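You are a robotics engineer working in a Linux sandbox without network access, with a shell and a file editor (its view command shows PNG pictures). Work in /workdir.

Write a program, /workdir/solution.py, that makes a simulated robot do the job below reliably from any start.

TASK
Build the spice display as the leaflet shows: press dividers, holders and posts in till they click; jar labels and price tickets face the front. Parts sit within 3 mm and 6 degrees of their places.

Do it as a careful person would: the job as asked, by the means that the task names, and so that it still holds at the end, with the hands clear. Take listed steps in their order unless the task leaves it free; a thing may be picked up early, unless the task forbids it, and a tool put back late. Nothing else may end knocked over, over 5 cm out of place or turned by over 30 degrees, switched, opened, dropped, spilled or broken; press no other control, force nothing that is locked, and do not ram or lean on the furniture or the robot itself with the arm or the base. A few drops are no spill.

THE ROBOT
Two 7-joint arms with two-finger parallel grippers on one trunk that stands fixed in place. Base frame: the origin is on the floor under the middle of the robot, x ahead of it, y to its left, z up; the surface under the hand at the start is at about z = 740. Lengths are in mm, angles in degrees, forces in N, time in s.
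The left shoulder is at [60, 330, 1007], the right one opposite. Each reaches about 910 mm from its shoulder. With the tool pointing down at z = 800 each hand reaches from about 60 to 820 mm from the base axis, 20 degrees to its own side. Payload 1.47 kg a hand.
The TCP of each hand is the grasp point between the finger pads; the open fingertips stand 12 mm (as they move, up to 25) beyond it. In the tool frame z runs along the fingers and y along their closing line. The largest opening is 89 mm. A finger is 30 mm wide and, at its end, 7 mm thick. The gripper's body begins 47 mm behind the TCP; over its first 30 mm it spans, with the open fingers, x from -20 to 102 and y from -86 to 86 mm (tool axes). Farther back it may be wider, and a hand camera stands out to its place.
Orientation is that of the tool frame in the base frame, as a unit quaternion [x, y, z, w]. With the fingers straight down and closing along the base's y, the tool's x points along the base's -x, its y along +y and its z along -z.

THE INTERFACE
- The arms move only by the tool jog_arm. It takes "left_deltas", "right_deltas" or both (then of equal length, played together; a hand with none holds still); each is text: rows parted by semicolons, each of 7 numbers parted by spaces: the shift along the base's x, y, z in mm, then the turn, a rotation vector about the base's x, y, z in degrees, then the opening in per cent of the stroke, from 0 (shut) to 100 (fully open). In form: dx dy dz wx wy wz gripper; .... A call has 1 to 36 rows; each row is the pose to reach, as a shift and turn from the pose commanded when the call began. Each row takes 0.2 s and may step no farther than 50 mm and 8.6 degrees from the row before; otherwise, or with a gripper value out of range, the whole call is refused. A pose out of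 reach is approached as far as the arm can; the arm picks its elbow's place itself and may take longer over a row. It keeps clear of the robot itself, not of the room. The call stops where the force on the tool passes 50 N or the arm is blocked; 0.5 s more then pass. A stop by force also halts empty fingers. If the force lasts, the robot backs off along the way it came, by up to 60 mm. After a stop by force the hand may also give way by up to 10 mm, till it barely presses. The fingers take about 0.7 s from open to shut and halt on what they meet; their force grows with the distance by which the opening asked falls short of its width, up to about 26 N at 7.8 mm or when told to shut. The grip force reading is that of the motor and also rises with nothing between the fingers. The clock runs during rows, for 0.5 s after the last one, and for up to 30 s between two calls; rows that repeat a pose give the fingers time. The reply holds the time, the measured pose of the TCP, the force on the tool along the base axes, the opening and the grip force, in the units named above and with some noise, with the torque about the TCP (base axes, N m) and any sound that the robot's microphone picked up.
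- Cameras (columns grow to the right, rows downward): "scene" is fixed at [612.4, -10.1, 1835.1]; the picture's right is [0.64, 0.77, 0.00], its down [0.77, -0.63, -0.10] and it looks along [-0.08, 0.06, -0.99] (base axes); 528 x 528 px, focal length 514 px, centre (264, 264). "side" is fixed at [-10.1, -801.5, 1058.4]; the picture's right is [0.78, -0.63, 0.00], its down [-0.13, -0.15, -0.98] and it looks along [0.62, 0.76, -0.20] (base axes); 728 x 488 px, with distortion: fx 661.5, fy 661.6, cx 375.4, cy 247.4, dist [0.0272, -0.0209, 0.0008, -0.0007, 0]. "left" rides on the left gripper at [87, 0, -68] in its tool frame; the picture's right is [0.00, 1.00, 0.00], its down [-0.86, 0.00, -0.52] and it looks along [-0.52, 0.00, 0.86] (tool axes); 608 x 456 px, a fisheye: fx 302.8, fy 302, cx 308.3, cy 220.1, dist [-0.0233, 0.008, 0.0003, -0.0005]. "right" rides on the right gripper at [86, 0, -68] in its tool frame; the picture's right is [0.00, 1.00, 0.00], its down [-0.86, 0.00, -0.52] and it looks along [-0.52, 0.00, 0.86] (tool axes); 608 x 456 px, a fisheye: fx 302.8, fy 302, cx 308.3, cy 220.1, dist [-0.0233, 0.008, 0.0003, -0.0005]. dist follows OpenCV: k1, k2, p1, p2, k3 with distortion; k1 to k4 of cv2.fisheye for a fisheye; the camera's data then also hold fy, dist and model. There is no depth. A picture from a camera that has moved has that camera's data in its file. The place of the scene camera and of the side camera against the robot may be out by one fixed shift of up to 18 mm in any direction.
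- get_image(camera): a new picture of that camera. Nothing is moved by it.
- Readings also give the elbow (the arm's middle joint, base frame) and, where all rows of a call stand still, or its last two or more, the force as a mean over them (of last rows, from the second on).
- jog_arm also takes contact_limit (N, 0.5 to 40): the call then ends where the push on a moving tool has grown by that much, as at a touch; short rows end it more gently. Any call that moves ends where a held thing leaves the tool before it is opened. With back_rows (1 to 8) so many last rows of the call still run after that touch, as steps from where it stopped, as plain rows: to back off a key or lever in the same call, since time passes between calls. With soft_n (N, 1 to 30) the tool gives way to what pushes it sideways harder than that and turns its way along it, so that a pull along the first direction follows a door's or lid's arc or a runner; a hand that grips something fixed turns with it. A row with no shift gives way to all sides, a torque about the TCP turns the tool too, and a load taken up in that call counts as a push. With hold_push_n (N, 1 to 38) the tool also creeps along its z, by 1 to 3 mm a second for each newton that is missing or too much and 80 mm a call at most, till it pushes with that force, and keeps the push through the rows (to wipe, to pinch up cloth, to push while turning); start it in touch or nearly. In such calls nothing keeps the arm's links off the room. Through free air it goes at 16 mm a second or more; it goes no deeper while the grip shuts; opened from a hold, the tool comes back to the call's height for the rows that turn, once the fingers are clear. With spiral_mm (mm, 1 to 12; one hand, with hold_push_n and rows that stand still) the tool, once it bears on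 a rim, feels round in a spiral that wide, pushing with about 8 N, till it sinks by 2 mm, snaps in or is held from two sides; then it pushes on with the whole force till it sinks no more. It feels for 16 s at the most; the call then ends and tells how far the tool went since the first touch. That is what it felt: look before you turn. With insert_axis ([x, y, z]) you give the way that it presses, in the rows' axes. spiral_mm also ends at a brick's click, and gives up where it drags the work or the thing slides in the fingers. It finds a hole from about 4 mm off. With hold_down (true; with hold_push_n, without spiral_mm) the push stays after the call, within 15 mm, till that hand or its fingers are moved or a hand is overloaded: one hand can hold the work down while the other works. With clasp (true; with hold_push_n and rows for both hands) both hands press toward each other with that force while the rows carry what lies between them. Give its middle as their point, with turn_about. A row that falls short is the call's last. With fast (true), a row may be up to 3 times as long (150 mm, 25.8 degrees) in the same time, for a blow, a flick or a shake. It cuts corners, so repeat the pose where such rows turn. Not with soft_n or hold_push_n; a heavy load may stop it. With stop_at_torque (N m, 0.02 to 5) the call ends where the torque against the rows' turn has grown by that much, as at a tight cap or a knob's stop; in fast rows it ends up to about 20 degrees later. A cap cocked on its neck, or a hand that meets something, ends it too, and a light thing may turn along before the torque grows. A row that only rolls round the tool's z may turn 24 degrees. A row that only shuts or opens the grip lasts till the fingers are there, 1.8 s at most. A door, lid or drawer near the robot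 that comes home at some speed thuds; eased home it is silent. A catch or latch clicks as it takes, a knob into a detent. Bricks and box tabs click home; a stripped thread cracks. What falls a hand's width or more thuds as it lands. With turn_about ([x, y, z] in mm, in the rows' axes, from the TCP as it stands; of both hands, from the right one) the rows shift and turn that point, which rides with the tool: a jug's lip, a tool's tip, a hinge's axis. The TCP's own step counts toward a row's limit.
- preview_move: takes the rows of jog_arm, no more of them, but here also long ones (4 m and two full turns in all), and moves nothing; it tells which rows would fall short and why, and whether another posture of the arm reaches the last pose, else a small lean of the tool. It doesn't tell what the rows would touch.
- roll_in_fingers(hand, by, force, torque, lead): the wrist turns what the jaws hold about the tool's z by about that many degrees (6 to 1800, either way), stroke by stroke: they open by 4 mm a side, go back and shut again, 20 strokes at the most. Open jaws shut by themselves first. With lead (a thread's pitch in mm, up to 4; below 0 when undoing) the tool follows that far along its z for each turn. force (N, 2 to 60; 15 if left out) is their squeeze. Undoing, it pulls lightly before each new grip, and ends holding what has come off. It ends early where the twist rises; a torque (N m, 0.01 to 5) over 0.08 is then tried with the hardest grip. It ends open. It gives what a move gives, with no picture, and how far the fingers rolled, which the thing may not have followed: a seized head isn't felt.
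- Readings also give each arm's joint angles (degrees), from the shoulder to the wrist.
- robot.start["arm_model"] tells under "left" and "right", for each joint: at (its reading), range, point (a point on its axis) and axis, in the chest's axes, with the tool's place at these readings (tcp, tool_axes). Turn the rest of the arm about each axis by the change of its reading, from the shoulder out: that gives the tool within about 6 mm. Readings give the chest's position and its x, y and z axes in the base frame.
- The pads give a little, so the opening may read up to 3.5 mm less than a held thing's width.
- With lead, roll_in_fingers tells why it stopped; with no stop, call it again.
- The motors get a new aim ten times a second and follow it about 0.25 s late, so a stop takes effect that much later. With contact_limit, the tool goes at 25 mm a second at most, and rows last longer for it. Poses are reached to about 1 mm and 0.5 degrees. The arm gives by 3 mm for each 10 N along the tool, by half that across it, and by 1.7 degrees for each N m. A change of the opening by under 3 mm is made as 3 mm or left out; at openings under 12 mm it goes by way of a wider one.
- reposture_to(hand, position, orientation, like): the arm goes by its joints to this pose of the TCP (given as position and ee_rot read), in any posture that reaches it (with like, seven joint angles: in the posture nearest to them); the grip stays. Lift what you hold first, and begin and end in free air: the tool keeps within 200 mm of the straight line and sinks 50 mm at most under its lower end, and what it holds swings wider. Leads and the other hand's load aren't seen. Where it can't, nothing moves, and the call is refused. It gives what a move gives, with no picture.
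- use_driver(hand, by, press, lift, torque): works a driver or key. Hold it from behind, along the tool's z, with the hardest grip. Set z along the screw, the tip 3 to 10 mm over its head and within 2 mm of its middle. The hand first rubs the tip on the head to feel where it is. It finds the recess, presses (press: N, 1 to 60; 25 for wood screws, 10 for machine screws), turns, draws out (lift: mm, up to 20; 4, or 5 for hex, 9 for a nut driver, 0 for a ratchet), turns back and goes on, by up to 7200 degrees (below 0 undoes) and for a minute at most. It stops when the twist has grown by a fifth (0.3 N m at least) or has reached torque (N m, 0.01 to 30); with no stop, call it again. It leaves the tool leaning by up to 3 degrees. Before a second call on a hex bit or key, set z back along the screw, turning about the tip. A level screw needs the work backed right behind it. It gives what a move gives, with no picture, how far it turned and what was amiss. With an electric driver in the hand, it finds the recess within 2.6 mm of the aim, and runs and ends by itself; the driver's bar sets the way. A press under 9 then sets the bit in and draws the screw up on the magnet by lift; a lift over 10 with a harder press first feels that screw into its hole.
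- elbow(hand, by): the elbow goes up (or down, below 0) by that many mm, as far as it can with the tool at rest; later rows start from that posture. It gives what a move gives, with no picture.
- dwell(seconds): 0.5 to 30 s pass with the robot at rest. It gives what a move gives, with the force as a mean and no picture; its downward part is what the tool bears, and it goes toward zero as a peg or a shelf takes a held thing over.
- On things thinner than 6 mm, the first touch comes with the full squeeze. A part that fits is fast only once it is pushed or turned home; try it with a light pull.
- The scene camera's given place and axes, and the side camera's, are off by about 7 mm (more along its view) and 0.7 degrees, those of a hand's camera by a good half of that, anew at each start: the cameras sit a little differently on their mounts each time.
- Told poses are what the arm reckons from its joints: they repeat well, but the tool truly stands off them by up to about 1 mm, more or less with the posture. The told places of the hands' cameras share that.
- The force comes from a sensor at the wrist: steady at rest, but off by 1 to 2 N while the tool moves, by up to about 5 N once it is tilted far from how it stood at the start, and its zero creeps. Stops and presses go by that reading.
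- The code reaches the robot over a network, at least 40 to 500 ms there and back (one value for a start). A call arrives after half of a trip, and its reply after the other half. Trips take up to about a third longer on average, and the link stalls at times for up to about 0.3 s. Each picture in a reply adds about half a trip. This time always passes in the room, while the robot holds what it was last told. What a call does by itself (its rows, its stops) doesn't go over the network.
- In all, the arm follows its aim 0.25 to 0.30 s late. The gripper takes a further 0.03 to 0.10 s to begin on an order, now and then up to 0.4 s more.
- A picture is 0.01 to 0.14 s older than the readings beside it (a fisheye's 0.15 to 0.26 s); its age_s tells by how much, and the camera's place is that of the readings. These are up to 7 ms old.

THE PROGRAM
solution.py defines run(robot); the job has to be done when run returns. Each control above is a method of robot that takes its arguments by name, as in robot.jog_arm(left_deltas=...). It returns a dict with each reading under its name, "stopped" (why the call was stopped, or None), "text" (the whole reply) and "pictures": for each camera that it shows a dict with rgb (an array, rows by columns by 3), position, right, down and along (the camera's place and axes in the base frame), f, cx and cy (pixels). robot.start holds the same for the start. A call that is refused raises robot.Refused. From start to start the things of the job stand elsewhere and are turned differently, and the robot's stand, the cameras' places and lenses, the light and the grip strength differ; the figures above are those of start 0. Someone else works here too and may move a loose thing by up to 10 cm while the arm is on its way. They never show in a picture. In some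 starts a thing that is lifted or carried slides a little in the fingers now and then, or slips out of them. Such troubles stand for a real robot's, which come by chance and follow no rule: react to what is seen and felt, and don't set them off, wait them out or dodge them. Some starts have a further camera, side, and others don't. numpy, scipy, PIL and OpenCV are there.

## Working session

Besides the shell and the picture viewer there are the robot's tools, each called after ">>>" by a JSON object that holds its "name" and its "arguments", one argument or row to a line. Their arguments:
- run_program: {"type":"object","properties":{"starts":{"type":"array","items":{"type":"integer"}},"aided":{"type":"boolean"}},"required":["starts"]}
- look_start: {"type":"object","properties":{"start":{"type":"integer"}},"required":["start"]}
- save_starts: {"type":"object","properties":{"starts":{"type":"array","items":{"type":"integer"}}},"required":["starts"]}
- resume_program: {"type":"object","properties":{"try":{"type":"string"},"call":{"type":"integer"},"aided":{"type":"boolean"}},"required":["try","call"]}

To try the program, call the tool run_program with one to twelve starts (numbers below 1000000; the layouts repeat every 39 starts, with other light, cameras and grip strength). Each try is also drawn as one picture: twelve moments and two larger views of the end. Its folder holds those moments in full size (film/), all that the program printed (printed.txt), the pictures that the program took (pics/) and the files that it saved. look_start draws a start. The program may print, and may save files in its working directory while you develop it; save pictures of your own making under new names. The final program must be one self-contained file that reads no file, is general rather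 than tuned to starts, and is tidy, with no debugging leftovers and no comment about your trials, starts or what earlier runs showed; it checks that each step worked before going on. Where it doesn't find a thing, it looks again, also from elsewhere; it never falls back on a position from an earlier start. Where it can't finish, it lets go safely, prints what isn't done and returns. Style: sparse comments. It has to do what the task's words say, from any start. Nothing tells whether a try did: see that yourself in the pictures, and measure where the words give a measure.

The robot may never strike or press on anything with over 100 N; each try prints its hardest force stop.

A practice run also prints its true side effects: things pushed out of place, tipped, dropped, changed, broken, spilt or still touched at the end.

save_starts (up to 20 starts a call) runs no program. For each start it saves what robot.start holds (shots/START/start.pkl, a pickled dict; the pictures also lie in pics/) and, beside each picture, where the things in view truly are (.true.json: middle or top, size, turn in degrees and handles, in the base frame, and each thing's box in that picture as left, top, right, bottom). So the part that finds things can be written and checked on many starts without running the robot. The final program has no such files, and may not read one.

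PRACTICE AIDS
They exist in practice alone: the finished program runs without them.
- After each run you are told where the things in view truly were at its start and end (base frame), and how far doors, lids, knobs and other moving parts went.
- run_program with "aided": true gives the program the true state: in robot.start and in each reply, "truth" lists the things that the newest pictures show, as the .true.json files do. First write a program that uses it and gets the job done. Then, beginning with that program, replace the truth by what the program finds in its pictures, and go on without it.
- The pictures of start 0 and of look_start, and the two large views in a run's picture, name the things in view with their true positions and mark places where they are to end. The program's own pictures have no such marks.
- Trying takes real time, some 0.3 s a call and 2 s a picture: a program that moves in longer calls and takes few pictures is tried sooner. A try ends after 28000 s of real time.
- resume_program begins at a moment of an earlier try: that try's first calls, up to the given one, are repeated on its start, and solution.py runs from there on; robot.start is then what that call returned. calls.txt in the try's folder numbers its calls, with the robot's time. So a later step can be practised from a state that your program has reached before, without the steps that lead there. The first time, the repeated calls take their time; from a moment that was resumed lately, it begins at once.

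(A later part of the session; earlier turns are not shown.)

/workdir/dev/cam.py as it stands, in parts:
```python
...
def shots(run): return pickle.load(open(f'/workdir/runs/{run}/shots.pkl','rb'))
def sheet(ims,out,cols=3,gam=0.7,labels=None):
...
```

View /workdir/view/a.png

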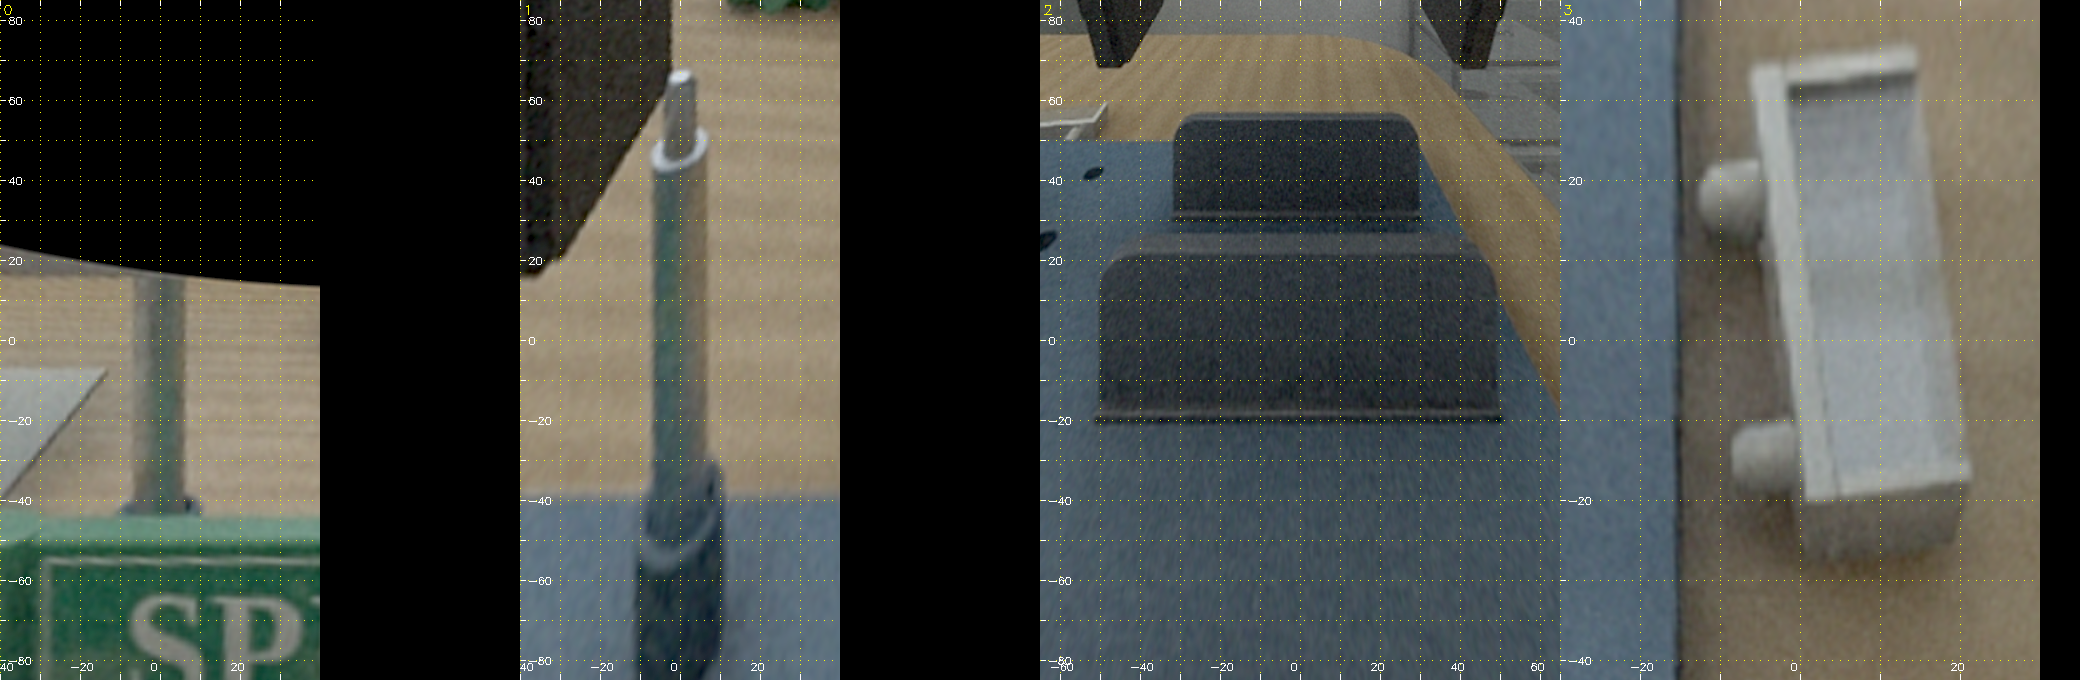

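```bash
cd /workdir; cat > dev/rb.py <<'E'
import numpy as np, os, sys, pickle
from scipy.spatial.transform import Rotation as Rot
DOWN=np.array([[-1,0,0],[0,1,0],[0,0,-1.]])
def RZ(a): return Rot.from_euler('z',a,degrees=True).as_matrix()
def RY(a): return Rot.from_euler('y',a,degrees=True).as_matrix()
def RX(a): return Rot.from_euler('x',a,degrees=True).as_matrix()
def T(yaw=0,pitch=0,roll=0): return RZ(yaw)@RY(-pitch)@RX(roll)@DOWN
def log(*a):
    with open('log.txt','a') as f: print(*a,file=f)
KNOWN=('left_','right_','chest','t:','left joints','right joints')
class B:
    def __init__(s,robot):
        s.r=robot; s.last=robot.start; s.g={'left':100,'right':100}; s.shots=[]; s.cmd={h:s.pose(h) for h in s.g}
    def pose(s,h): return np.array(s.last[h+'_position']),Rot.from_quat(s.last[h+'_ee_rot']).as_matrix()
    def go(s,h,p=None,R=None,g=None,step=40,hold=2,d=None,**k):
        p0,R0=s.cmd[h]
        if p is None: p=p0+(0 if d is None else np.array(d))
        if R is None: R=R0
        d=np.array(p)-p0; w=Rot.from_matrix(R@R0.T).as_rotvec(degrees=True)
        if g is not None: s.g[h]=g
        n=int(max(1,np.ceil(np.linalg.norm(d)/step),np.ceil(np.linalg.norm(w)/8)))
        rows=[list(d*i/n)+list(w*i/n)+[s.g[h]] for i in list(range(1,n+1))+[n]*hold]
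        L=s.last=s.r.jog_arm(**{h+'_deltas':';'.join(' '.join('%.3f'%v for v in r) for r in rows)},**k)
        s.cmd[h]=(np.array(p,float),R) if not(L['stopped'] or 'hold_push_n' in k) else s.pose(h)
        log(h[0],np.round(p,1),'e',np.round(L[h+'_position']-np.array(p),1),L['t'],'F',L.get(h+'_mean force',L[h+'_contact_force']),'M',L[h+'_ft_torque'],'g',L[h+'_finger_gap'],L[h+'_finger_force'],k or '',L['stopped'] or '',[l for l in L['text'].split('\n') if not l.startswith(KNOWN)] or '')
        return L
    def snap(s,c,tag=''):
        r=s.r.get_image(camera=c); s.shots.append(dict(cam=c,tag=tag,pic=r['pictures'][c],truth=r.get('truth'),last={k:v for k,v in s.last.items() if k!='pictures'}))
        pickle.dump(s.shots,open('shots.pkl','wb')); log('snap',len(s.shots)-1,c,tag); return r
def turn(b,h,p,yaws,**k):
    for y in yaws: r=b.go(h,p,T(y),hold=0,**k)
    return r
E
cat > solution.py <<'E'
import sys; sys.path.insert(0,'/workdir/dev')
from rb import *
def run(robot):
    b=B(robot); h='right'
    turn(b,'left',[500,200,1000],[90,180,270])
    b.go('left',[560,150,860],T(270,30),g=100)
    turn(b,h,[468,-212,950],[-90,-180])
    for i,(y0,y1,off) in enumerate([(-212,-77,(0,0)),(-264,-19,(0,1.5)),(-316,39,(2.5,0))]):
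        log('--- divider',i)
        b.go(h,[468,y0,860],g=25); b.go(h,[468,y0,792]); b.go(h,g=0,hold=4)
        if i==0: b.go(h,d=[0,0,2]); b.go(h,d=[0,0,3]); b.snap(h,'gripped')
        b.go(h,[468,y0,850])
        if i==2: b.go('left',[560,230,860])
        b.go(h,[560+off[0],y1+off[1],850]); b.go(h,d=[0,0,-35]); b.snap('left','obs'); b.snap(h,'own')
        b.go(h,d=[0,0,-7])
        for k in range(9):
            L=b.go(h,d=[0,0,-2])
            if L['stopped'] or L[h+'_contact_force'][2]>35: break
        b.snap('left','in'); b.go(h,d=[0,0,5]); b.go(h,d=[0,0,3]); b.go(h,d=[0,0,-3]); b.go(h,g=25,hold=3); b.go(h,d=[0,0,60]); b.snap('left','after')
    log('--- post')
    b.go(h,[665,-230,950],g=35); b.snap(h,'post'); b.go(h,[665,-230,872]); b.go(h,g=0,hold=4); b.go(h,d=[0,0,5]); b.go(h,d=[0,0,60])
    b.go(h,[636,-70,937]); b.snap('left','post'); b.snap(h,'own'); b.go(h,[636,-70,892])
    for k in range(12):
        L=b.go(h,d=[0,0,-2])
        if L['stopped'] or L[h+'_contact_force'][2]>35: break
    b.go(h,d=[0,0,5]); b.go(h,g=35,hold=3); b.go(h,d=[0,0,70]); b.snap('left','after')
    log('--- holder')
    b.go(h,[500,-208,945],T(-90)); b.go(h,[563,-208,870],g=30); b.snap(h,'holder'); b.go(h,[563,-208,781]); b.go(h,g=0,hold=4); b.go(h,d=[0,0,60]); b.go(h,[498,-48,841]); b.go(h,[498,-48,805])
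    b.go('left',[470,100,850],T(310,30)); b.snap('left','holder'); b.snap(h,'own'); b.go(h,[498,-48,797])
    for k in range(9):
        L=b.go(h,d=[0,0,-2])
        if L['stopped'] or L[h+'_contact_force'][2]>35: break
    b.go(h,d=[0,0,5]); b.go(h,g=30,hold=3); b.go(h,d=[0,0,70]); b.snap('left','after')
E
```

```text
(no output)
```

>>> {"name": "run_program", "arguments": {
  "starts": [0]
}}

```text
start 0: the program ran to its end; ended at 224 s after 136 calls; force stops 0; side effects: none; picture: runs/007_start0/film.png
truly, at the start (base frame, mm): header sign middle [614.0, -290.0, 779.0], turned -90.0 degrees; red price ticket middle [448.0, 230.0, 770.0], turned -90.0 degrees; chilli flake jar middle [648.0, 310.0, 794.0], turned -76.0 degrees; chilli flake jar middle [548.0, 390.0, 794.0], turned -112.0 degrees; yellow price ticket middle [448.0, 390.0, 770.0], turned -90.0 degrees; five spice jar middle [648.0, 230.0, 794.0], turned -82.0 degrees; five spice jar middle [548.0, 310.0, 794.0], turned -65.0 degrees; green price ticket middle [448.0, 310.0, 770.0], turned -90.0 degrees; green pepper jar middle [648.0, 390.0, 794.0], turned -100.0 degrees; green pepper jar middle [548.0, 230.0, 794.0], turned -107.0 degrees; lane divider middle [468.0, -212.0, 768.0], turned -90.0 degrees; lane divider middle [468.0, -264.0, 768.0], turned -90.0 degrees; lane divider middle [468.0, -316.0, 768.0], turned -90.0 degrees; lane divider middle [468.0, -368.0, 768.0], turned -90.0 degrees; ticket holder middle [563.0, -208.0, 758.0], turned -90.0 degrees; ticket holder middle [563.0, -290.0, 758.0], turned -90.0 degrees
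truly, at the end (base frame, mm): header sign middle [614.0, -290.0, 779.0], turned -90.0 degrees; red price ticket middle [448.0, 230.0, 770.0], turned -90.0 degrees; chilli flake jar middle [648.0, 310.0, 794.0], turned -76.0 degrees; chilli flake jar middle [548.0, 390.0, 794.0], turned -112.0 degrees; yellow price ticket middle [448.0, 390.0, 770.0], turned -90.0 degrees; five spice jar middle [648.0, 230.0, 794.0], turned -82.0 degrees; five spice jar middle [548.0, 310.0, 794.0], turned -65.0 degrees; green price ticket middle [448.0, 310.0, 770.0], turned -90.0 degrees; green pepper jar middle [648.0, 390.0, 794.0], turned -100.0 degrees; green pepper jar middle [548.0, 230.0, 794.0], turned -107.0 degrees; lane divider middle [560.0, -77.0, 774.0], turned -90.0 degrees; lane divider middle [560.0, -18.0, 776.0], turned -90.0 degrees; lane divider middle [565.0, 40.0, 782.0], turned -90.0 degrees; lane divider middle [468.0, -368.0, 768.0], turned -90.0 degrees; ticket holder middle [498.0, -47.0, 764.0], turned -90.0 degrees; ticket holder middle [563.0, -290.0, 758.0], turned -90.0 degrees
```

```bash
cd /workdir; grep -v snap runs/007_start0/log.txt | sed -n '7,200p' | sed -e 's/  */ /g' -e "s/M \[[^]]*\]//" | cut -c1-220
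```

```text
--- divider 0
r [ 468 -212 860] e [-0.2 -0.4 -0.5] 20.8 F [0.48, 0.07, -0.14]  g 22.1 0.1 
r [ 468 -212 792] e [-0.3 -1. 0.1] 22.6 F [0.74, 0.25, -0.31]  g 22.1 0.0 
r [ 468. -212. 792.] e [-0.2 -0.9 0.1] 24.7 F [0.2, 0.02, 0.25]  g 4.8 24.6 
r [ 468. -212. 794.] e [-0.1 -0.6 0. ] 26.2 F [0.25, -0.07, 0.2]  g 4.8 24.6 
r [ 468. -212. 797.] e [-0.2 -0.8 0. ] 27.7 F [0.28, 0.14, -0.16]  g 4.8 24.4 
r [ 468 -212 850] e [ 0.1 -0.6 0.1] 30.1 F [-0.02, -0.12, 0.18]  g 4.8 24.2 
r [560 -77 850] e [-0.3 0.1 -0.3] 32.4 F [0.3, 0.5, 0.07]  g 4.8 24.4 
r [560. -77. 815.] e [-0.7 -0.3 -0.1] 34.0 F [0.59, 0.28, -0.57]  g 4.8 24.2 
r [560. -77. 808.] e [-0.2 -0.4 -0.2] 36.7 F [0.29, 0.11, -0.2]  g 4.8 24.4 
r [560. -77. 806.] e [ 0. -0.3 -0.5] 38.2 F [0.3, 0.13, -0.19]  g 4.8 24.8 
r [560. -77. 804.] e [ 0.1 -0.2 0.4] 39.8 F [0.2, 0.1, -0.26]  g 4.8 24.9 
r [560. -77. 802.] e [ 0. -0.1 -0.1] 41.4 F [0.34, 0.12, -0.07]  g 4.8 24.9 
r [560. -77. 800.] e [ 0.1 -0.2 -0.1] 42.9 F [0.63, -0.01, -0.27]  g 4.8 24.6 
r [560. -77. 798.] e [0.4 0. 1.1] 44.4 F [-0.04, -0.01, 2.63]  g 4.8 24.9 
r [560. -77. 796.] e [0.5 0.2 3.1] 45.9 F [-1.71, -0.79, 6.0]  g 4.8 24.0 
r [560. -77. 794.] e [0.5 0.2 5. ] 47.5 F [-2.43, -0.7, 9.07]  g 4.8 24.3 
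r [560. -77. 792.] e [0.5 0.2 6.9] 49.0 F [-4.07, -1.42, 12.65]  g 4.8 24.2 
r [560. -77. 795.] e [0.1 0.4 3.1] 52.6 F [-2.68, -1.12, 6.53]  g 4.8 24.5 
r [560. -77. 798.] e [0.1 0.4 0.1] 54.2 F [0.18, 0.13, 1.0]  g 4.8 24.7 
r [560. -77. 795.] e [0.1 0.4 3.1] 55.7 F [-2.67, -1.13, 6.08]  g 4.8 24.2 
r [560. -77. 795.] e [0.1 0.4 3.1] 58.1 F [0.18, 0.12, 0.31]  g 22.1 0.0 
r [560. -77. 855.] e [-0.7 -0.3 -0.2] 59.8 F [0.12, 0.04, 0.59]  g 22.1 0.0 
--- divider 1
r [ 468 -264 860] e [-0.3 -0.6 -0.5] 62.9 F [0.16, -0.48, 0.36]  g 22.1 0.0 
r [ 468 -264 792] e [ 0.1 -0.5 -0.1] 64.7 F [0.69, 0.24, -0.45]  g 22.1 0.1 
r [ 468. -264. 792.] e [ 0. -0.5 -0.2] 66.8 F [0.26, -0.09, 0.09]  g 4.8 24.6 
r [ 468 -264 850] e [-0.2 -0.8 -0.5] 68.5 F [-0.2, -0.2, 0.12]  g 4.8 23.8 
r [560. -17.5 850. ] e [-0.3 0.1 -0.4] 71.2 F [-0.02, 0.43, -0.28]  g 4.8 24.3 
r [560. -17.5 815. ] e [-0.1 -0.8 -0.5] 72.8 F [0.54, 0.06, -0.66]  g 4.8 24.7 
r [560. -17.5 808. ] e [ 0.1 -0.5 -0.5] 75.6 F [0.24, -0.18, -0.42]  g 4.8 24.8 
r [560. -17.5 806. ] e [ 0.1 -0.6 -0.7] 77.1 F [0.57, 0.0, -0.3]  g 4.8 24.0 
r [560. -17.5 804. ] e [ 0.2 -0.5 -0.6] 78.6 F [0.31, -0.31, -0.25]  g 4.8 24.0 
r [560. -17.5 802. ] e [ 0.2 -0.8 -0.6] 80.1 F [0.24, -0.43, -0.08]  g 4.8 24.3 
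r [560. -17.5 800. ] e [-0.1 -0.6 -0.3] 81.6 F [0.49, -0.95, 0.07]  g 4.8 24.1 
r [560. -17.5 798. ] e [ 0. -1. 0.8] 83.3 F [0.08, -0.5, 1.66]  g 4.8 24.2 
r [560. -17.5 796. ] e [ 0.1 -0.9 2.7] 84.8 F [-1.13, -1.07, 5.71]  g 4.8 24.1 
r [560. -17.5 794. ] e [ 0.3 -0.9 4.6] 86.3 F [-1.84, -2.47, 8.89]  g 4.8 25.2 
r [560. -17.5 792. ] e [ 0.4 -0.9 6.6] 87.8 F [-2.81, -3.04, 10.91]  g 4.8 24.3 
r [560. -17.5 790. ] e [ 0.4 -0.8 8.5] 89.4 F [-4.55, -3.98, 14.41]  g 4.8 24.5 
r [560. -17.5 795. ] e [ 0.4 -0.8 3.6] 91.5 F [-1.61, -2.34, 7.96]  g 4.8 24.5 
r [560. -17.5 798. ] e [ 0. -0.9 0.7] 93.1 F [0.66, -0.98, 2.78]  g 4.8 24.2 
r [560. -17.5 795. ] e [ 0.3 -0.9 3.6] 94.6 F [-1.91, -1.65, 7.46]  g 4.8 24.5 
r [560. -17.5 795. ] e [ 0.1 -1. 3.8] 97.0 F [0.38, 0.08, 0.19]  g 22.1 0.1 
r [560. -17.5 855. ] e [-0.1 -0.5 -0.6] 98.8 F [0.28, 0.01, 0.13]  g 22.1 0.0 
--- divider 2
r [ 468 -316 860] e [-0.5 0.1 -0.2] 102.3 F [-0.02, -0.48, 0.19]  g 22.1 0.0 
r [ 468 -316 792] e [-0.3 -0.4 0. ] 104.0 F [0.7, 0.05, -0.27]  g 22.1 0.0 
r [ 468. -316. 792.] e [-0.3 -0.5 -0.1] 106.4 F [0.31, -0.05, 0.02]  g 4.8 24.2 
r [ 468 -316 850] e [ 0.1 -0.6 -0.4] 108.1 F [-0.03, -0.12, -0.07]  g 4.8 24.6 
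l [560 230 860] e [ 0.3 -0.2 -0.6] 109.8 F [-0.95, 1.36, 0.99]  g 88.8 0.1 
r [562.5 39. 850. ] e [-0.4 -0.2 -0.7] 113.1 F [0.41, 0.51, -0.26]  g 4.8 24.4 
r [562.5 39. 815. ] e [-0.3 -0.3 -0.3] 114.7 F [0.7, 0.22, -0.82]  g 4.8 24.3 
r [562.5 39. 808. ] e [-0.3 -0.3 -0.6] 117.4 F [0.39, 0.15, -0.75]  g 4.8 24.0 
r [562.5 39. 806. ] e [-0.1 -0.3 -0.9] 119.0 F [0.5, 0.15, -0.47]  g 4.8 24.0 
r [562.5 39. 804. ] e [ 0.1 -0.2 1.1] 120.5 F [0.58, 0.05, 1.13]  g 4.8 24.4 
r [562.5 39. 802. ] e [0.8 0.1 3.3] 122.0 F [-0.02, -0.52, 5.1]  g 4.8 24.5 
r [562.5 39. 800. ] e [1.2 0.2 5.3] 123.5 F [-0.67, -0.39, 8.04]  g 4.8 24.3 
r [562.5 39. 798. ] e [1.3 0.3 7.3] 125.0 F [-1.64, -1.73, 11.05]  g 4.8 24.9 
r [562.5 39. 796. ] e [1.3 0.4 9.3] 126.6 F [-3.36, -2.86, 14.34]  g 4.8 24.8 
r [562.5 39. 794. ] e [ 1.3 0.5 11.3] 128.1 F [-4.98, -3.85, 17.53]  g 4.8 24.0 
r [562.5 39. 792. ] e [ 1.8 0.6 13.2] 129.6 F [-6.24, -4.67, 20.58]  g 4.8 24.2 
r [562.5 39. 790. ] e [ 1.8 0.6 15.1] 131.2 F [-6.2, -4.44, 22.97]  g 4.8 24.6 
r [562.5 39. 795. ] e [ 1.9 0.5 10.1] 133.3 F [-2.21, -1.93, 15.3]  g 4.8 24.3 
r [562.5 39. 798. ] e [1.9 0.5 7.1] 134.8 F [0.36, -0.27, 10.22]  g 4.8 24.1 
r [562.5 39. 795. ] e [ 1.9 0.6 10.1] 136.4 F [-2.23, -1.75, 14.91]  g 4.8 24.8 
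r [562.5 39. 795. ] e [ 2.2 1.1 10.2] 138.7 F [0.42, 0.02, 0.27]  g 22.1 0.0 
r [562.5 39. 855. ] e [ 0. -0.4 -0.2] 140.6 F [0.16, -0.4, 0.16]  g 22.1 0.0 
--- post
r [ 665 -230 950] e [ 0. -0.5 0.1] 144.2 F [0.84, -0.16, -0.08]  g 30.7 0.0 
r [ 665 -230 872] e [-0.3 0.1 -0.3] 146.6 F [0.83, 0.18, -0.41]  g 30.7 0.2 
r [ 665. -230. 872.] e [-0.2 0. 0.1] 148.9 F [0.52, -0.03, 0.03]  g 12.7 26.0 
r [ 665. -230. 877.] e [ 0.3 -0.3 -0.4] 150.4 F [0.38, 0.19, -0.51]  g 12.7 26.1 
r [ 665. -230. 937.] e [-0.4 -0.6 -0.6] 152.1 F [0.19, 0.09, -0.29]  g 12.7 26.2 
r [636 -70 937] e [ 0. 0. -0.5] 154.5 F [-0.01, 0.34, -0.46]  g 12.7 26.1 
r [636 -70 892] e [-0.4 -0.4 -0.2] 157.6 F [0.48, 0.02, -0.78]  g 12.7 25.8 
r [636. -70. 890.] e [-0.2 -0.5 -0.6] 159.1 F [0.42, 0.19, -0.42]  g 12.7 26.2 
r [636. -70. 888.] e [-0.2 -0.4 -0.5] 160.7 F [0.54, 0.2, -0.69]  g 12.7 26.2 
r [636. -70. 886.] e [-0.1 -0.4 -0.8] 162.2 F [0.35, 0.22, -0.61]  g 12.7 26.0 
r [636. -70. 884.] e [ 0.1 -0.5 -0.7] 163.7 F [0.41, 0.06, -0.37]  g 12.7 25.9 
r [636. -70. 882.] e [ 0.1 -0.5 -0.7] 165.2 F [0.67, 0.06, -0.48]  g 12.7 25.2 
r [636. -70. 880.] e [ 0.1 -0.5 -0.3] 166.7 F [0.37, -0.17, -0.12]  g 12.7 25.9 
r [636. -70. 878.] e [-0.1 -0.3 -0.5] 168.3 F [0.11, -0.12, -0.32]  g 12.7 25.6 
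r [636. -70. 876.] e [-0.1 -0.3 -0.5] 169.8 F [-0.11, 0.15, -0.29]  g 12.7 25.5 
r [636. -70. 874.] e [-0.1 -0.3 0.3] 171.3 F [0.03, -0.09, -0.32]  g 12.7 26.5 
r [636. -70. 872.] e [-0.1 -0.2 0. ] 172.9 F [0.76, 0.13, -0.43]  g 12.7 25.8 
r [636. -70. 870.] e [-0.1 0. -0.1] 174.4 F [0.22, 0.33, 0.22]  g 12.7 26.2 
r [636. -70. 868.] e [0.1 0.1 1.8] 176.0 F [-0.56, 0.15, 2.82]  g 12.7 25.8 
r [636. -70. 873.] e [ 0.1 -0.1 -0.2] 177.6 F [0.38, 0.14, -0.45]  g 12.7 26.1 
r [636. -70. 873.] e [ 0.1 0. -0.2] 179.7 F [0.45, 0.08, -0.22]  g 30.7 0.0 
r [636. -70. 943.] e [-0.4 -0.3 0.3] 181.4 F [0.02, -0.17, 0.27]  g 30.7 0.2 
--- holder
r [ 500 -208 945] e [ 0.4 -0.1 -0.5] 185.7 F [0.09, -0.25, -0.22]  g 30.7 0.0 
r [ 563 -208 870] e [-0.5 -0.8 -0.3] 187.6 F [1.09, 0.03, -0.09]  g 26.9 0.0 
r [ 563 -208 781] e [ 0. -0.4 -0.6] 190.1 F [0.77, -0.02, -0.41]  g 26.9 0.1 
r [ 563. -208. 781.] e [ 0.2 -0.5 -0.2] 192.2 F [0.54, -0.07, 1.13]  g 8.9 25.7 
r [ 563. -208. 841.] e [-0.7 -0.2 -0.2] 193.9 F [0.0, 0.15, -0.13]  g 8.9 26.3 
r [498 -48 841] e [-0.3 0.3 -0.6] 196.3 F [0.39, 0.26, -0.11]  g 8.9 25.9 
r [498 -48 805] e [-0.7 -0.2 -0.2] 197.8 F [0.54, -0.03, -0.57]  g 8.9 26.3 
l [470 100 850] e [-0.3 -0.5 0.4] 200.4 F [-2.19, 0.84, 0.89]  g 88.8 0.0 
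r [498 -48 797] e [ 0.1 -0.3 -0.1] 203.2 F [0.15, 0.2, -0.16]  g 8.9 25.7 
r [498. -48. 795.] e [ 0. -0.4 -0.1] 204.7 F [0.58, 0.16, 0.15]  g 8.9 26.0 
r [498. -48. 793.] e [ 0.3 -0.2 0.7] 206.3 F [0.05, 0.05, 2.01]  g 8.9 26.0 
r [498. -48. 791.] e [ 0.2 -0.1 1.9] 207.8 F [-0.91, -0.61, 4.96]  g 8.9 25.7 
r [498. -48. 789.] e [0.2 0.1 3.4] 209.3 F [-2.02, -1.28, 7.56]  g 8.9 25.8 
r [498. -48. 787.] e [0.2 0. 5.3] 210.9 F [-3.22, -2.3, 10.13]  g 8.9 25.4 
r [498. -48. 785.] e [0.4 0.1 5.8] 212.4 F [-3.88, -3.14, 12.44]  g 8.9 25.3 
r [498. -48. 783.] e [0.2 0.1 6.2] 213.9 F [-5.02, -3.85, 14.82]  g 8.9 25.9 
r [498. -48. 779.] e [0.3 0.1 7.9] 217.1 F [-5.89, -4.35, 16.59]  g 8.9 26.1 
r [498. -48. 784.] e [0.2 0.1 2.9] 218.6 F [-1.49, -1.39, 6.68]  g 8.9 26.0 
r [498. -48. 784.] e [0.2 0.1 2.9] 221.0 F [0.65, 0.07, 0.17]  g 26.9 0.0 
r [498. -48. 854.] e [-0.2 -0.7 0.5] 222.7 F [0.32, -0.21, 0.29]  g 26.9 0.0 
```

```bash
cd /workdir; grep snap runs/007_start0/log.txt | grep -v '^snap' | sed -e 's/  */ /g' | cut -c1-260; python3 -c "
import sys; sys.path.insert(0,'dev')
from cam import *
S=shots('007_start0'); print([(i,s['cam'],s['tag']) for i,s in enumerate(S)])
sheet([S[i]['pic']['rgb'][::-1,::-1] for i in (1,2,7,14,18,19)],'a',3)
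"
```

```text
r [560. -77. 790.] e [0.1 0.4 8.1] 50.5 F [-6.31, -2.14, 15.73] M [-0.08, 0.2, 0.01] g 4.8 24.5 ['heard: snap']
r [498. -48. 781.] e [0.3 0.1 5.9] 215.4 F [-4.19, -3.28, 12.73] M [-0.09, 0.22, 0.03] g 8.9 25.5 ['heard: snap']
[(0, 'right', 'gripped'), (1, 'left', 'obs'), (2, 'right', 'own'), (3, 'left', 'in'), (4, 'left', 'after'), (5, 'left', 'obs'), (6, 'right', 'own'), (7, 'left', 'in'), (8, 'left', 'after'), (9, 'left', 'obs'), (10, 'right', 'own'), (11, 'left', 'in'), (12, 'left', 'after'), (13, 'right', 'post'), (14, 'left', 'post'), (15, 'right', 'own'), (16, 'left', 'after'), (17, 'right', 'holder'), (18, 'left', 'holder'), (19, 'right', 'own'), (20, 'left', 'after')]
```

View /workdir/view/a.png

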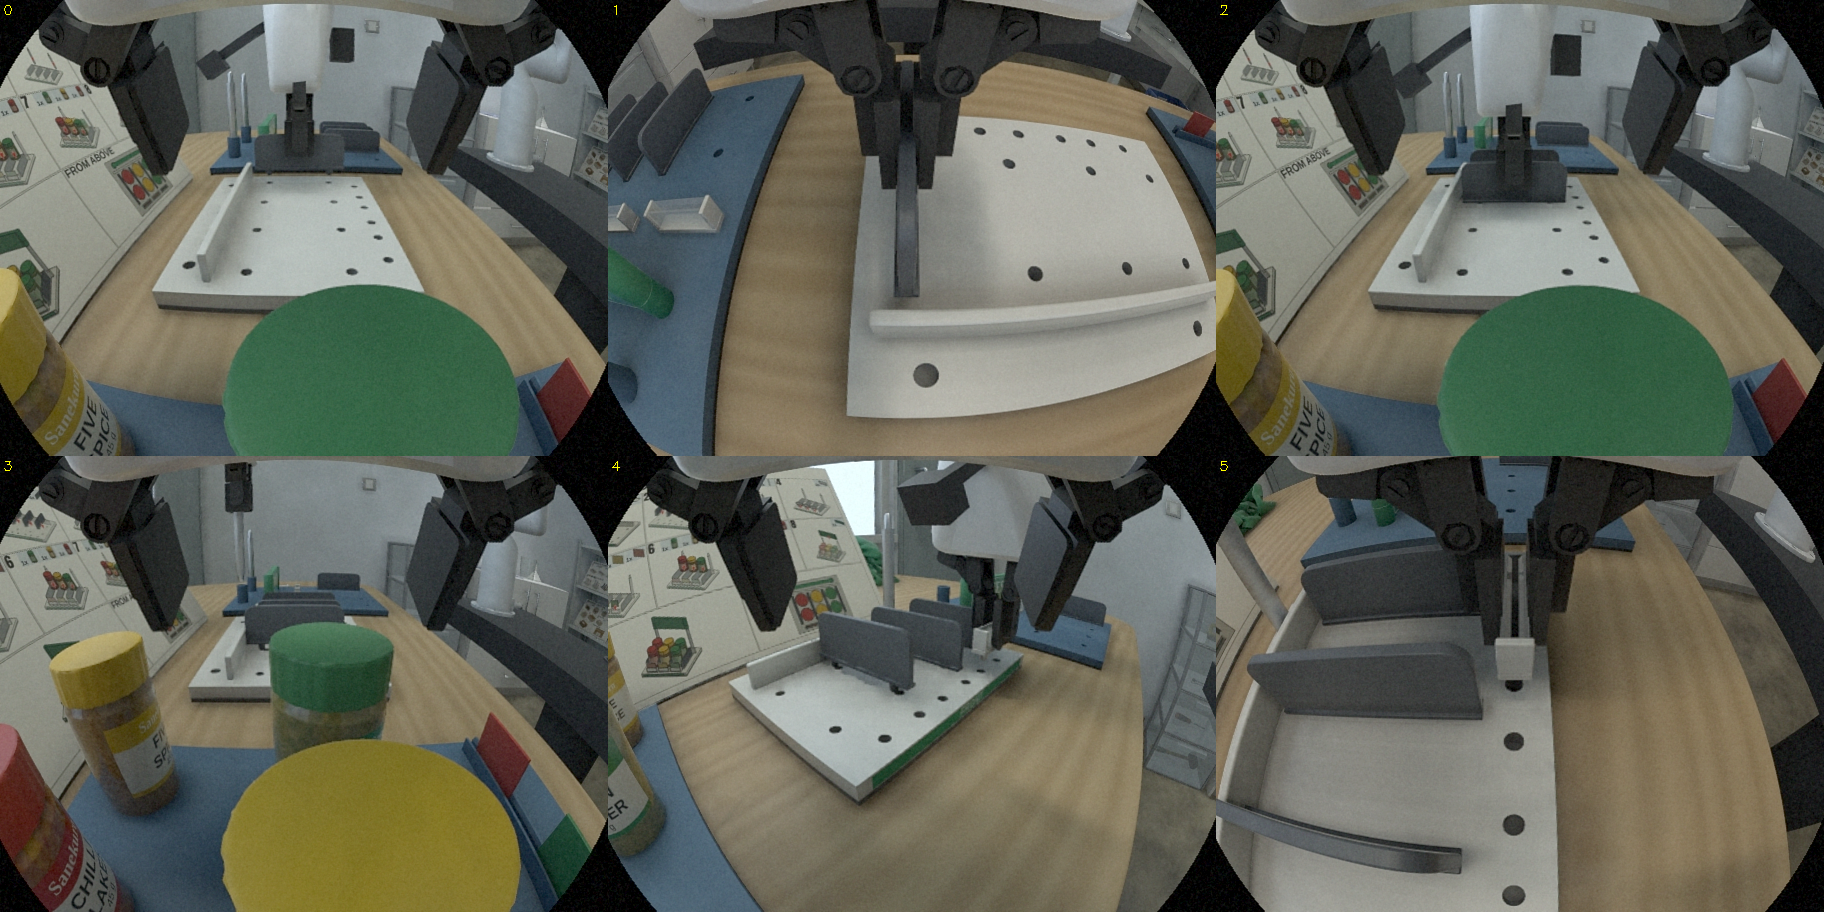

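```bash
cd /workdir
cat > solution.py <<'E'
import sys; sys.path.insert(0,'/workdir/dev')
from rb import *
def run(robot):
    b=B(robot)
    def things(cam='scene'):
        return robot.get_image(camera=cam)['truth']
    def near(name,p,cam):
        t=things(cam); t=t['things'] if isinstance(t,dict) else t
        t=[a for a in t if a['name']==name]
        return min(t,key=lambda a:np.linalg.norm(np.array(a['centre'])-p)) if t else None
    t0=robot.start['truth']; t0=t0['things'] if isinstance(t0,dict) else t0
    b.go('left',[400,300,1020],T(20)); b.go('right',[400,-300,1020],T(-20))
    turn(b,'left',[400,300,1000],[90,180]); turn(b,'right',[400,-300,1000],[-90,-180])
    seen=set()
    for t in t0:
        key=tuple(t['centre'])
        if key in seen or t['tilt'] or t['name'] not in('lane divider','five spice jar','chilli flake jar','green pepper jar'): continue
        seen.add(key)
        jar='jar' in t['name']; h='left' if jar else 'right'; p=np.array(t['centre']); R=T(180 if jar else t['yaw']-90); dz=50 if jar else 24; g=75 if jar else 25
        if np.hypot(p[0]-60,abs(p[1])-330)>680: continue
        b.go(h,[p[0],p[1],950],R,g=g,hold=0); b.go(h,p+[0,0,dz+45],hold=0)
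        a=near(t['name'],p,h); q=np.array(a['centre'])
        if np.linalg.norm(q-p)>1.5: print('MOVED',t['name'],p,t['yaw'],q,a['yaw'],a['tilt'],b.last['t']); p=q; b.go(h,p+[0,0,dz+45])
        L=b.go(h,p+[0,0,dz],contact_limit=8)
        if L['stopped']: print('HIT',t['name'],near(t['name'],p,h)); b.go(h,d=[0,0,100]); continue
        L=b.go(h,g=0,hold=4); w=L[h+'_finger_gap']; f=L[h+'_finger_force']
        d=np.array([0,-100 if jar else 100,110]); ev=[]
        for m in ([0,0,110],d,[0,0,110],[0,0,20]):
            L=b.go(h,p+[0,0,dz]+m,hold=0)
            if L['stopped'] or 'heard' in L['text']: ev.append((L['stopped'],L['t'],m,L[h+'_position'],L[h+'_finger_gap'],[l for l in L['text'].split('\n') if 'heard' in l]))
        a=near(t['name'],p,h); e=np.array(a['centre'])-p-[0,0,20]
        if ev or np.linalg.norm(e)>1.8 or a['tilt']>1 or abs(a['yaw']-t['yaw'])>1:
            print('SLIP',t['name'],p,'e',e,a['yaw']-t['yaw'],a['tilt'],w,f,ev); b.snap(h,'slip'); b.snap('scene','slip')
        b.go(h,p+[0,0,dz],contact_limit=4); b.go(h,g=g,hold=3); b.go(h,[p[0],p[1],950],hold=0)
    print('n',len(seen),'grip',f)
E
```

```text
(no output)
```

>>> {"name": "run_program", "arguments": {
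  "starts": [0,5,6,12,17,22],
  "aided": true
}}

```text
start 0: the program ran to its end; ended at 246 s after 136 calls; force stops 0; side effects: none; picture: runs/008_start0/film.png
truly, at the start (base frame, mm): header sign middle [614.0, -290.0, 779.0], turned -90.0 degrees; red price ticket middle [448.0, 230.0, 770.0], turned -90.0 degrees; chilli flake jar middle [648.0, 310.0, 794.0], turned -76.0 degrees; chilli flake jar middle [548.0, 390.0, 794.0], turned -112.0 degrees; yellow price ticket middle [448.0, 390.0, 770.0], turned -90.0 degrees; five spice jar middle [648.0, 230.0, 794.0], turned -82.0 degrees; five spice jar middle [548.0, 310.0, 794.0], turned -65.0 degrees; green price ticket middle [448.0, 310.0, 770.0], turned -90.0 degrees; green pepper jar middle [648.0, 390.0, 794.0], turned -100.0 degrees; green pepper jar middle [548.0, 230.0, 794.0], turned -107.0 degrees; lane divider middle [468.0, -212.0, 768.0], turned -90.0 degrees; lane divider middle [468.0, -264.0, 768.0], turned -90.0 degrees; lane divider middle [468.0, -316.0, 768.0], turned -90.0 degrees; lane divider middle [468.0, -368.0, 768.0], turned -90.0 degrees; ticket holder middle [563.0, -208.0, 758.0], turned -90.0 degrees; ticket holder middle [563.0, -290.0, 758.0], turned -90.0 degrees
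truly, at the end (base frame, mm): header sign middle [614.0, -290.0, 779.0], turned -90.0 degrees; red price ticket middle [448.0, 230.0, 770.0], turned -90.0 degrees; chilli flake jar middle [648.0, 310.0, 794.0], turned -76.0 degrees; chilli flake jar middle [548.0, 390.0, 794.0], turned -112.0 degrees; yellow price ticket middle [448.0, 390.0, 770.0], turned -90.0 degrees; five spice jar middle [648.0, 230.0, 794.0], turned -82.0 degrees; five spice jar middle [547.0, 311.0, 794.0], turned -65.0 degrees; green price ticket middle [448.0, 310.0, 770.0], turned -90.0 degrees; green pepper jar middle [648.0, 390.0, 794.0], turned -100.0 degrees; green pepper jar middle [548.0, 230.0, 794.0], turned -107.0 degrees; lane divider middle [468.0, -212.0, 768.0], turned -90.0 degrees; lane divider middle [468.0, -264.0, 768.0], turned -90.0 degrees; lane divider middle [468.0, -316.0, 768.0], turned -90.0 degrees; lane divider middle [468.0, -369.0, 768.0], turned -90.0 degrees; ticket holder middle [563.0, -208.0, 758.0], turned -90.0 degrees; ticket holder middle [563.0, -290.0, 758.0], turned -90.0 degrees
n 10 grip 24.5

start 5: the program ran to its end; ended at 230 s after 142 calls; force stops 0; side effects: none; picture: runs/008_start5/film.png
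truly, at the start (base frame, mm): header sign middle [664.0, -290.0, 779.0], turned -90.0 degrees; red price ticket middle [498.0, 230.0, 770.0], turned -90.0 degrees; chilli flake jar middle [698.0, 310.0, 794.0], turned -76.0 degrees; chilli flake jar middle [598.0, 390.0, 794.0], turned -112.0 degrees; yellow price ticket middle [498.0, 390.0, 770.0], turned -90.0 degrees; five spice jar middle [698.0, 230.0, 794.0], turned -82.0 degrees; five spice jar middle [598.0, 310.0, 794.0], turned -65.0 degrees; green price ticket middle [498.0, 310.0, 770.0], turned -90.0 degrees; green pepper jar middle [698.0, 390.0, 794.0], turned -100.0 degrees; green pepper jar middle [598.0, 230.0, 794.0], turned -107.0 degrees; lane divider middle [518.0, -212.0, 768.0], turned -90.0 degrees; lane divider middle [518.0, -264.0, 768.0], turned -90.0 degrees; lane divider middle [518.0, -316.0, 768.0], turned -90.0 degrees; lane divider middle [518.0, -368.0, 768.0], turned -90.0 degrees; ticket holder middle [613.0, -208.0, 758.0], turned -90.0 degrees; ticket holder middle [613.0, -290.0, 758.0], turned -90.0 degrees
truly, at the end (base frame, mm): header sign middle [664.0, -290.0, 779.0], turned -90.0 degrees; red price ticket middle [498.0, 230.0, 770.0], turned -90.0 degrees; chilli flake jar middle [698.0, 310.0, 794.0], turned -76.0 degrees; chilli flake jar middle [598.0, 390.0, 794.0], turned -115.0 degrees; yellow price ticket middle [498.0, 390.0, 770.0], turned -90.0 degrees; five spice jar middle [698.0, 230.0, 794.0], turned -82.0 degrees; five spice jar middle [598.0, 310.0, 794.0], turned -65.0 degrees; green price ticket middle [498.0, 310.0, 770.0], turned -90.0 degrees; green pepper jar middle [698.0, 390.0, 794.0], turned -100.0 degrees; green pepper jar middle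 [598.0, 231.0, 794.0], turned -107.0 degrees; lane divider middle [518.0, -213.0, 768.0], turned -90.0 degrees; lane divider middle [518.0, -264.0, 768.0], turned -90.0 degrees; lane divider middle [518.0, -317.0, 768.0], turned -90.0 degrees; lane divider middle [519.0, -369.0, 768.0], turned -90.0 degrees; ticket holder middle [613.0, -208.0, 758.0], turned -90.0 degrees; ticket holder middle [613.0, -290.0, 758.0], turned -90.0 degrees
SLIP chilli flake jar [598. 390. 794.] e [-1.  1. -1.] -3.0 0 45.2 27.8 []
SLIP lane divider [ 518. -212.  768.] e [ 0.  0. -4.] 0.0 0 4.9 26.5 []
SLIP lane divider [ 518. -316.  768.] e [ 0. -1. -2.] 0.0 0 4.9 26.4 []
n 10 grip 26.4

start 6: the program ran to its end; ended at 201 s after 141 calls; force stops 0; side effects: none; picture: runs/008_start6/film.png
truly, at the start (base frame, mm): header sign middle [614.0, -140.0, 779.0], turned -90.0 degrees; red price ticket middle [448.0, 380.0, 770.0], turned -90.0 degrees; chilli flake jar middle [648.0, 460.0, 794.0], turned -76.0 degrees; chilli flake jar middle [548.0, 540.0, 794.0], turned -112.0 degrees; yellow price ticket middle [448.0, 540.0, 770.0], turned -90.0 degrees; five spice jar middle [648.0, 380.0, 794.0], turned -82.0 degrees; five spice jar middle [548.0, 460.0, 794.0], turned -65.0 degrees; green price ticket middle [448.0, 460.0, 770.0], turned -90.0 degrees; green pepper jar middle [648.0, 540.0, 794.0], turned -100.0 degrees; green pepper jar middle [548.0, 380.0, 794.0], turned -107.0 degrees; lane divider middle [468.0, -62.0, 768.0], turned -90.0 degrees; lane divider middle [468.0, -114.0, 768.0], turned -90.0 degrees; lane divider middle [468.0, -166.0, 768.0], turned -90.0 degrees; lane divider middle [468.0, -218.0, 768.0], turned -90.0 degrees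; ticket holder middle [563.0, -58.0, 758.0], turned -90.0 degrees; ticket holder middle [563.0, -140.0, 758.0], turned -90.0 degrees
truly, at the end (base frame, mm): header sign middle [614.0, -140.0, 779.0], turned -90.0 degrees; red price ticket middle [448.0, 380.0, 770.0], turned -90.0 degrees; chilli flake jar middle [648.0, 460.0, 794.0], turned -76.0 degrees; chilli flake jar middle [548.0, 540.0, 794.0], turned -112.0 degrees; yellow price ticket middle [448.0, 540.0, 770.0], turned -90.0 degrees; five spice jar middle [648.0, 380.0, 794.0], turned -82.0 degrees; five spice jar middle [486.0, 429.0, 794.0], turned -57.0 degrees; green price ticket middle [448.0, 460.0, 770.0], turned -90.0 degrees; green pepper jar middle [644.0, 530.0, 794.0], turned -99.0 degrees; green pepper jar middle [548.0, 380.0, 794.0], turned -107.0 degrees; lane divider middle [468.0, -62.0, 768.0], turned -90.0 degrees; lane divider middle [468.0, -114.0, 768.0], turned -90.0 degrees; lane divider middle [468.0, -166.0, 768.0], turned -90.0 degrees; lane divider middle [468.0, -218.0, 768.0], turned -90.0 degrees; ticket holder middle [563.0, -58.0, 758.0], turned -90.0 degrees; ticket holder middle [563.0, -140.0, 758.0], turned -90.0 degrees
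MOVED five spice jar [548. 460. 794.] -65.0 [494. 434. 794.] -58.0 0 72.8
SLIP five spice jar [494. 434. 794.] e [-9. -2.  0.] 8.0 4 45.6 28.4 []
SLIP green pepper jar [648. 540. 794.] e [ -4. -10. -20.] 1.0 0 44.9 27.6 [('stopped in row 3 (left hand): the held thing left the tool; the commanded pose is now the measured one', 99.0, [0, 0, 110], [647.7, 540.4, 955.0], 0.0, [])]
n 10 grip 26.5

start 12: the program ran to its end; ended at 223 s after 137 calls; force stops 0; side effects: none; picture: runs/008_start12/film.png
truly, at the start (base frame, mm): header sign middle [614.0, -340.0, 779.0], turned -90.0 degrees; red price ticket middle [448.0, 180.0, 770.0], turned -90.0 degrees; chilli flake jar middle [648.0, 260.0, 794.0], turned -76.0 degrees; chilli flake jar middle [548.0, 340.0, 794.0], turned -112.0 degrees; yellow price ticket middle [448.0, 340.0, 770.0], turned -90.0 degrees; five spice jar middle [648.0, 180.0, 794.0], turned -82.0 degrees; five spice jar middle [548.0, 260.0, 794.0], turned -65.0 degrees; green price ticket middle [448.0, 260.0, 770.0], turned -90.0 degrees; green pepper jar middle [648.0, 340.0, 794.0], turned -100.0 degrees; green pepper jar middle [548.0, 180.0, 794.0], turned -107.0 degrees; lane divider middle [468.0, -262.0, 768.0], turned -90.0 degrees; lane divider middle [468.0, -314.0, 768.0], turned -90.0 degrees; lane divider middle [468.0, -366.0, 768.0], turned -90.0 degrees; lane divider middle [468.0, -418.0, 768.0], turned -90.0 degrees; ticket holder middle [563.0, -258.0, 758.0], turned -90.0 degrees; ticket holder middle [563.0, -340.0, 758.0], turned -90.0 degrees
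truly, at the end (base frame, mm): header sign middle [614.0, -340.0, 779.0], turned -90.0 degrees; red price ticket middle [448.0, 180.0, 770.0], turned -90.0 degrees; chilli flake jar middle [648.0, 261.0, 794.0], turned -76.0 degrees; chilli flake jar middle [548.0, 341.0, 794.0], turned -112.0 degrees; yellow price ticket middle [448.0, 340.0, 770.0], turned -90.0 degrees; five spice jar middle [618.0, 174.0, 794.0], turned -81.0 degrees; five spice jar middle [548.0, 260.0, 794.0], turned -65.0 degrees; green price ticket middle [448.0, 260.0, 770.0], turned -90.0 degrees; green pepper jar middle [648.0, 340.0, 794.0], turned -100.0 degrees; green pepper jar middle [547.0, 181.0, 794.0], turned -107.0 degrees; lane divider middle [468.0, -262.0, 768.0], turned -90.0 degrees; lane divider middle [468.0, -315.0, 768.0], turned -90.0 degrees; lane divider middle [468.0, -366.0, 768.0], turned -90.0 degrees; lane divider middle [468.0, -418.0, 768.0], turned -90.0 degrees; ticket holder middle [563.0, -258.0, 758.0], turned -90.0 degrees; ticket holder middle [563.0, -340.0, 758.0], turned -90.0 degrees
MOVED five spice jar [648. 180. 794.] -82.0 [618. 174. 794.] -81.0 0 60.6
n 10 grip 26.2

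start 17: the program ran to its end; ended at 231 s after 140 calls; force stops 0; side effects: none; picture: runs/008_start17/film.png
truly, at the start (base frame, mm): header sign middle [614.0, -290.0, 779.0], turned -90.0 degrees; red price ticket middle [454.0, 228.0, 770.0], turned -87.0 degrees; chilli flake jar middle [649.0, 320.0, 794.0], turned -73.0 degrees; chilli flake jar middle [544.0, 394.0, 794.0], turned -109.0 degrees; yellow price ticket middle [445.0, 388.0, 770.0], turned -87.0 degrees; five spice jar middle [653.0, 240.0, 794.0], turned -79.0 degrees; five spice jar middle [549.0, 314.0, 794.0], turned -62.0 degrees; green price ticket middle [449.0, 308.0, 770.0], turned -87.0 degrees; green pepper jar middle [644.0, 400.0, 794.0], turned -97.0 degrees; green pepper jar middle [553.0, 234.0, 794.0], turned -104.0 degrees; lane divider middle [468.0, -212.0, 768.0], turned -90.0 degrees; lane divider middle [468.0, -264.0, 768.0], turned -90.0 degrees; lane divider middle [468.0, -316.0, 768.0], turned -90.0 degrees; lane divider middle [468.0, -368.0, 768.0], turned -90.0 degrees; ticket holder middle [563.0, -208.0, 758.0], turned -90.0 degrees; ticket holder middle [563.0, -290.0, 758.0], turned -90.0 degrees
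truly, at the end (base frame, mm): header sign middle [614.0, -290.0, 779.0], turned -90.0 degrees; red price ticket middle [454.0, 228.0, 770.0], turned -87.0 degrees; chilli flake jar middle [648.0, 320.0, 794.0], turned -73.0 degrees; chilli flake jar middle [544.0, 393.0, 794.0], turned -109.0 degrees; yellow price ticket middle [445.0, 388.0, 770.0], turned -87.0 degrees; five spice jar middle [653.0, 240.0, 794.0], turned -79.0 degrees; five spice jar middle [548.0, 307.0, 794.0], turned -60.0 degrees; green price ticket middle [449.0, 308.0, 770.0], turned -87.0 degrees; green pepper jar middle [645.0, 400.0, 794.0], turned -97.0 degrees; green pepper jar middle [553.0, 234.0, 794.0], turned -101.0 degrees; lane divider middle [468.0, -212.0, 768.0], turned -90.0 degrees; lane divider middle [468.0, -264.0, 768.0], turned -90.0 degrees; lane divider middle [468.0, -316.0, 768.0], turned -90.0 degrees; lane divider middle [468.0, -368.0, 768.0], turned -90.0 degrees; ticket holder middle [563.0, -208.0, 758.0], turned -90.0 degrees; ticket holder middle [563.0, -290.0, 758.0], turned -90.0 degrees
SLIP five spice jar [549. 314. 794.] e [ -1.  -7. -20.] 2.0 0 44.8 27.5 [('stopped in row 3 (left hand): the held thing left the tool; the commanded pose is now the measured one', 91.0, [0, 0, 110], [549.8, 313.1, 954.6], 3.6, [])]
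SLIP green pepper jar [553. 234. 794.] e [ 0.  0. -1.] 3.0 0 45.1 27.9 []
n 10 grip 26.5

start 22: the program ran to its end; ended at 213 s after 138 calls; force stops 0; side effects: none; picture: runs/008_start22/film.png
truly, at the start (base frame, mm): header sign middle [564.0, -290.0, 779.0], turned -90.0 degrees; red price ticket middle [398.0, 230.0, 770.0], turned -90.0 degrees; chilli flake jar middle [598.0, 310.0, 794.0], turned -76.0 degrees; chilli flake jar middle [498.0, 390.0, 794.0], turned -112.0 degrees; yellow price ticket middle [398.0, 390.0, 770.0], turned -90.0 degrees; five spice jar middle [598.0, 230.0, 794.0], turned -82.0 degrees; five spice jar middle [498.0, 310.0, 794.0], turned -65.0 degrees; green price ticket middle [398.0, 310.0, 770.0], turned -90.0 degrees; green pepper jar middle [598.0, 390.0, 794.0], turned -100.0 degrees; green pepper jar middle [498.0, 230.0, 794.0], turned -107.0 degrees; lane divider middle [418.0, -212.0, 768.0], turned -90.0 degrees; lane divider middle [418.0, -264.0, 768.0], turned -90.0 degrees; lane divider middle [418.0, -316.0, 768.0], turned -90.0 degrees; lane divider middle [418.0, -368.0, 768.0], turned -90.0 degrees; ticket holder middle [513.0, -208.0, 758.0], turned -90.0 degrees; ticket holder middle [513.0, -290.0, 758.0], turned -90.0 degrees
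truly, at the end (base frame, mm): header sign middle [564.0, -290.0, 779.0], turned -90.0 degrees; red price ticket middle [398.0, 230.0, 770.0], turned -90.0 degrees; chilli flake jar middle [598.0, 311.0, 794.0], turned -76.0 degrees; chilli flake jar middle [497.0, 390.0, 794.0], turned -112.0 degrees; yellow price ticket middle [398.0, 390.0, 770.0], turned -90.0 degrees; five spice jar middle [597.0, 231.0, 794.0], turned -82.0 degrees; five spice jar middle [498.0, 310.0, 794.0], turned -65.0 degrees; green price ticket middle [398.0, 310.0, 770.0], turned -90.0 degrees; green pepper jar middle [597.0, 390.0, 794.0], turned -100.0 degrees; green pepper jar middle [498.0, 230.0, 794.0], turned -107.0 degrees; lane divider middle [418.0, -212.0, 768.0], turned -90.0 degrees; lane divider middle [418.0, -264.0, 768.0], turned -90.0 degrees; lane divider middle [418.0, -316.0, 768.0], turned -90.0 degrees; lane divider middle [418.0, -368.0, 768.0], turned -90.0 degrees; ticket holder middle [513.0, -208.0, 758.0], turned -90.0 degrees; ticket holder middle [513.0, -290.0, 758.0], turned -90.0 degrees
SLIP lane divider [ 418. -264.  768.] e [ 0.  0. -4.] 0.0 0 4.7 26.7 []
n 10 grip 26.4
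```

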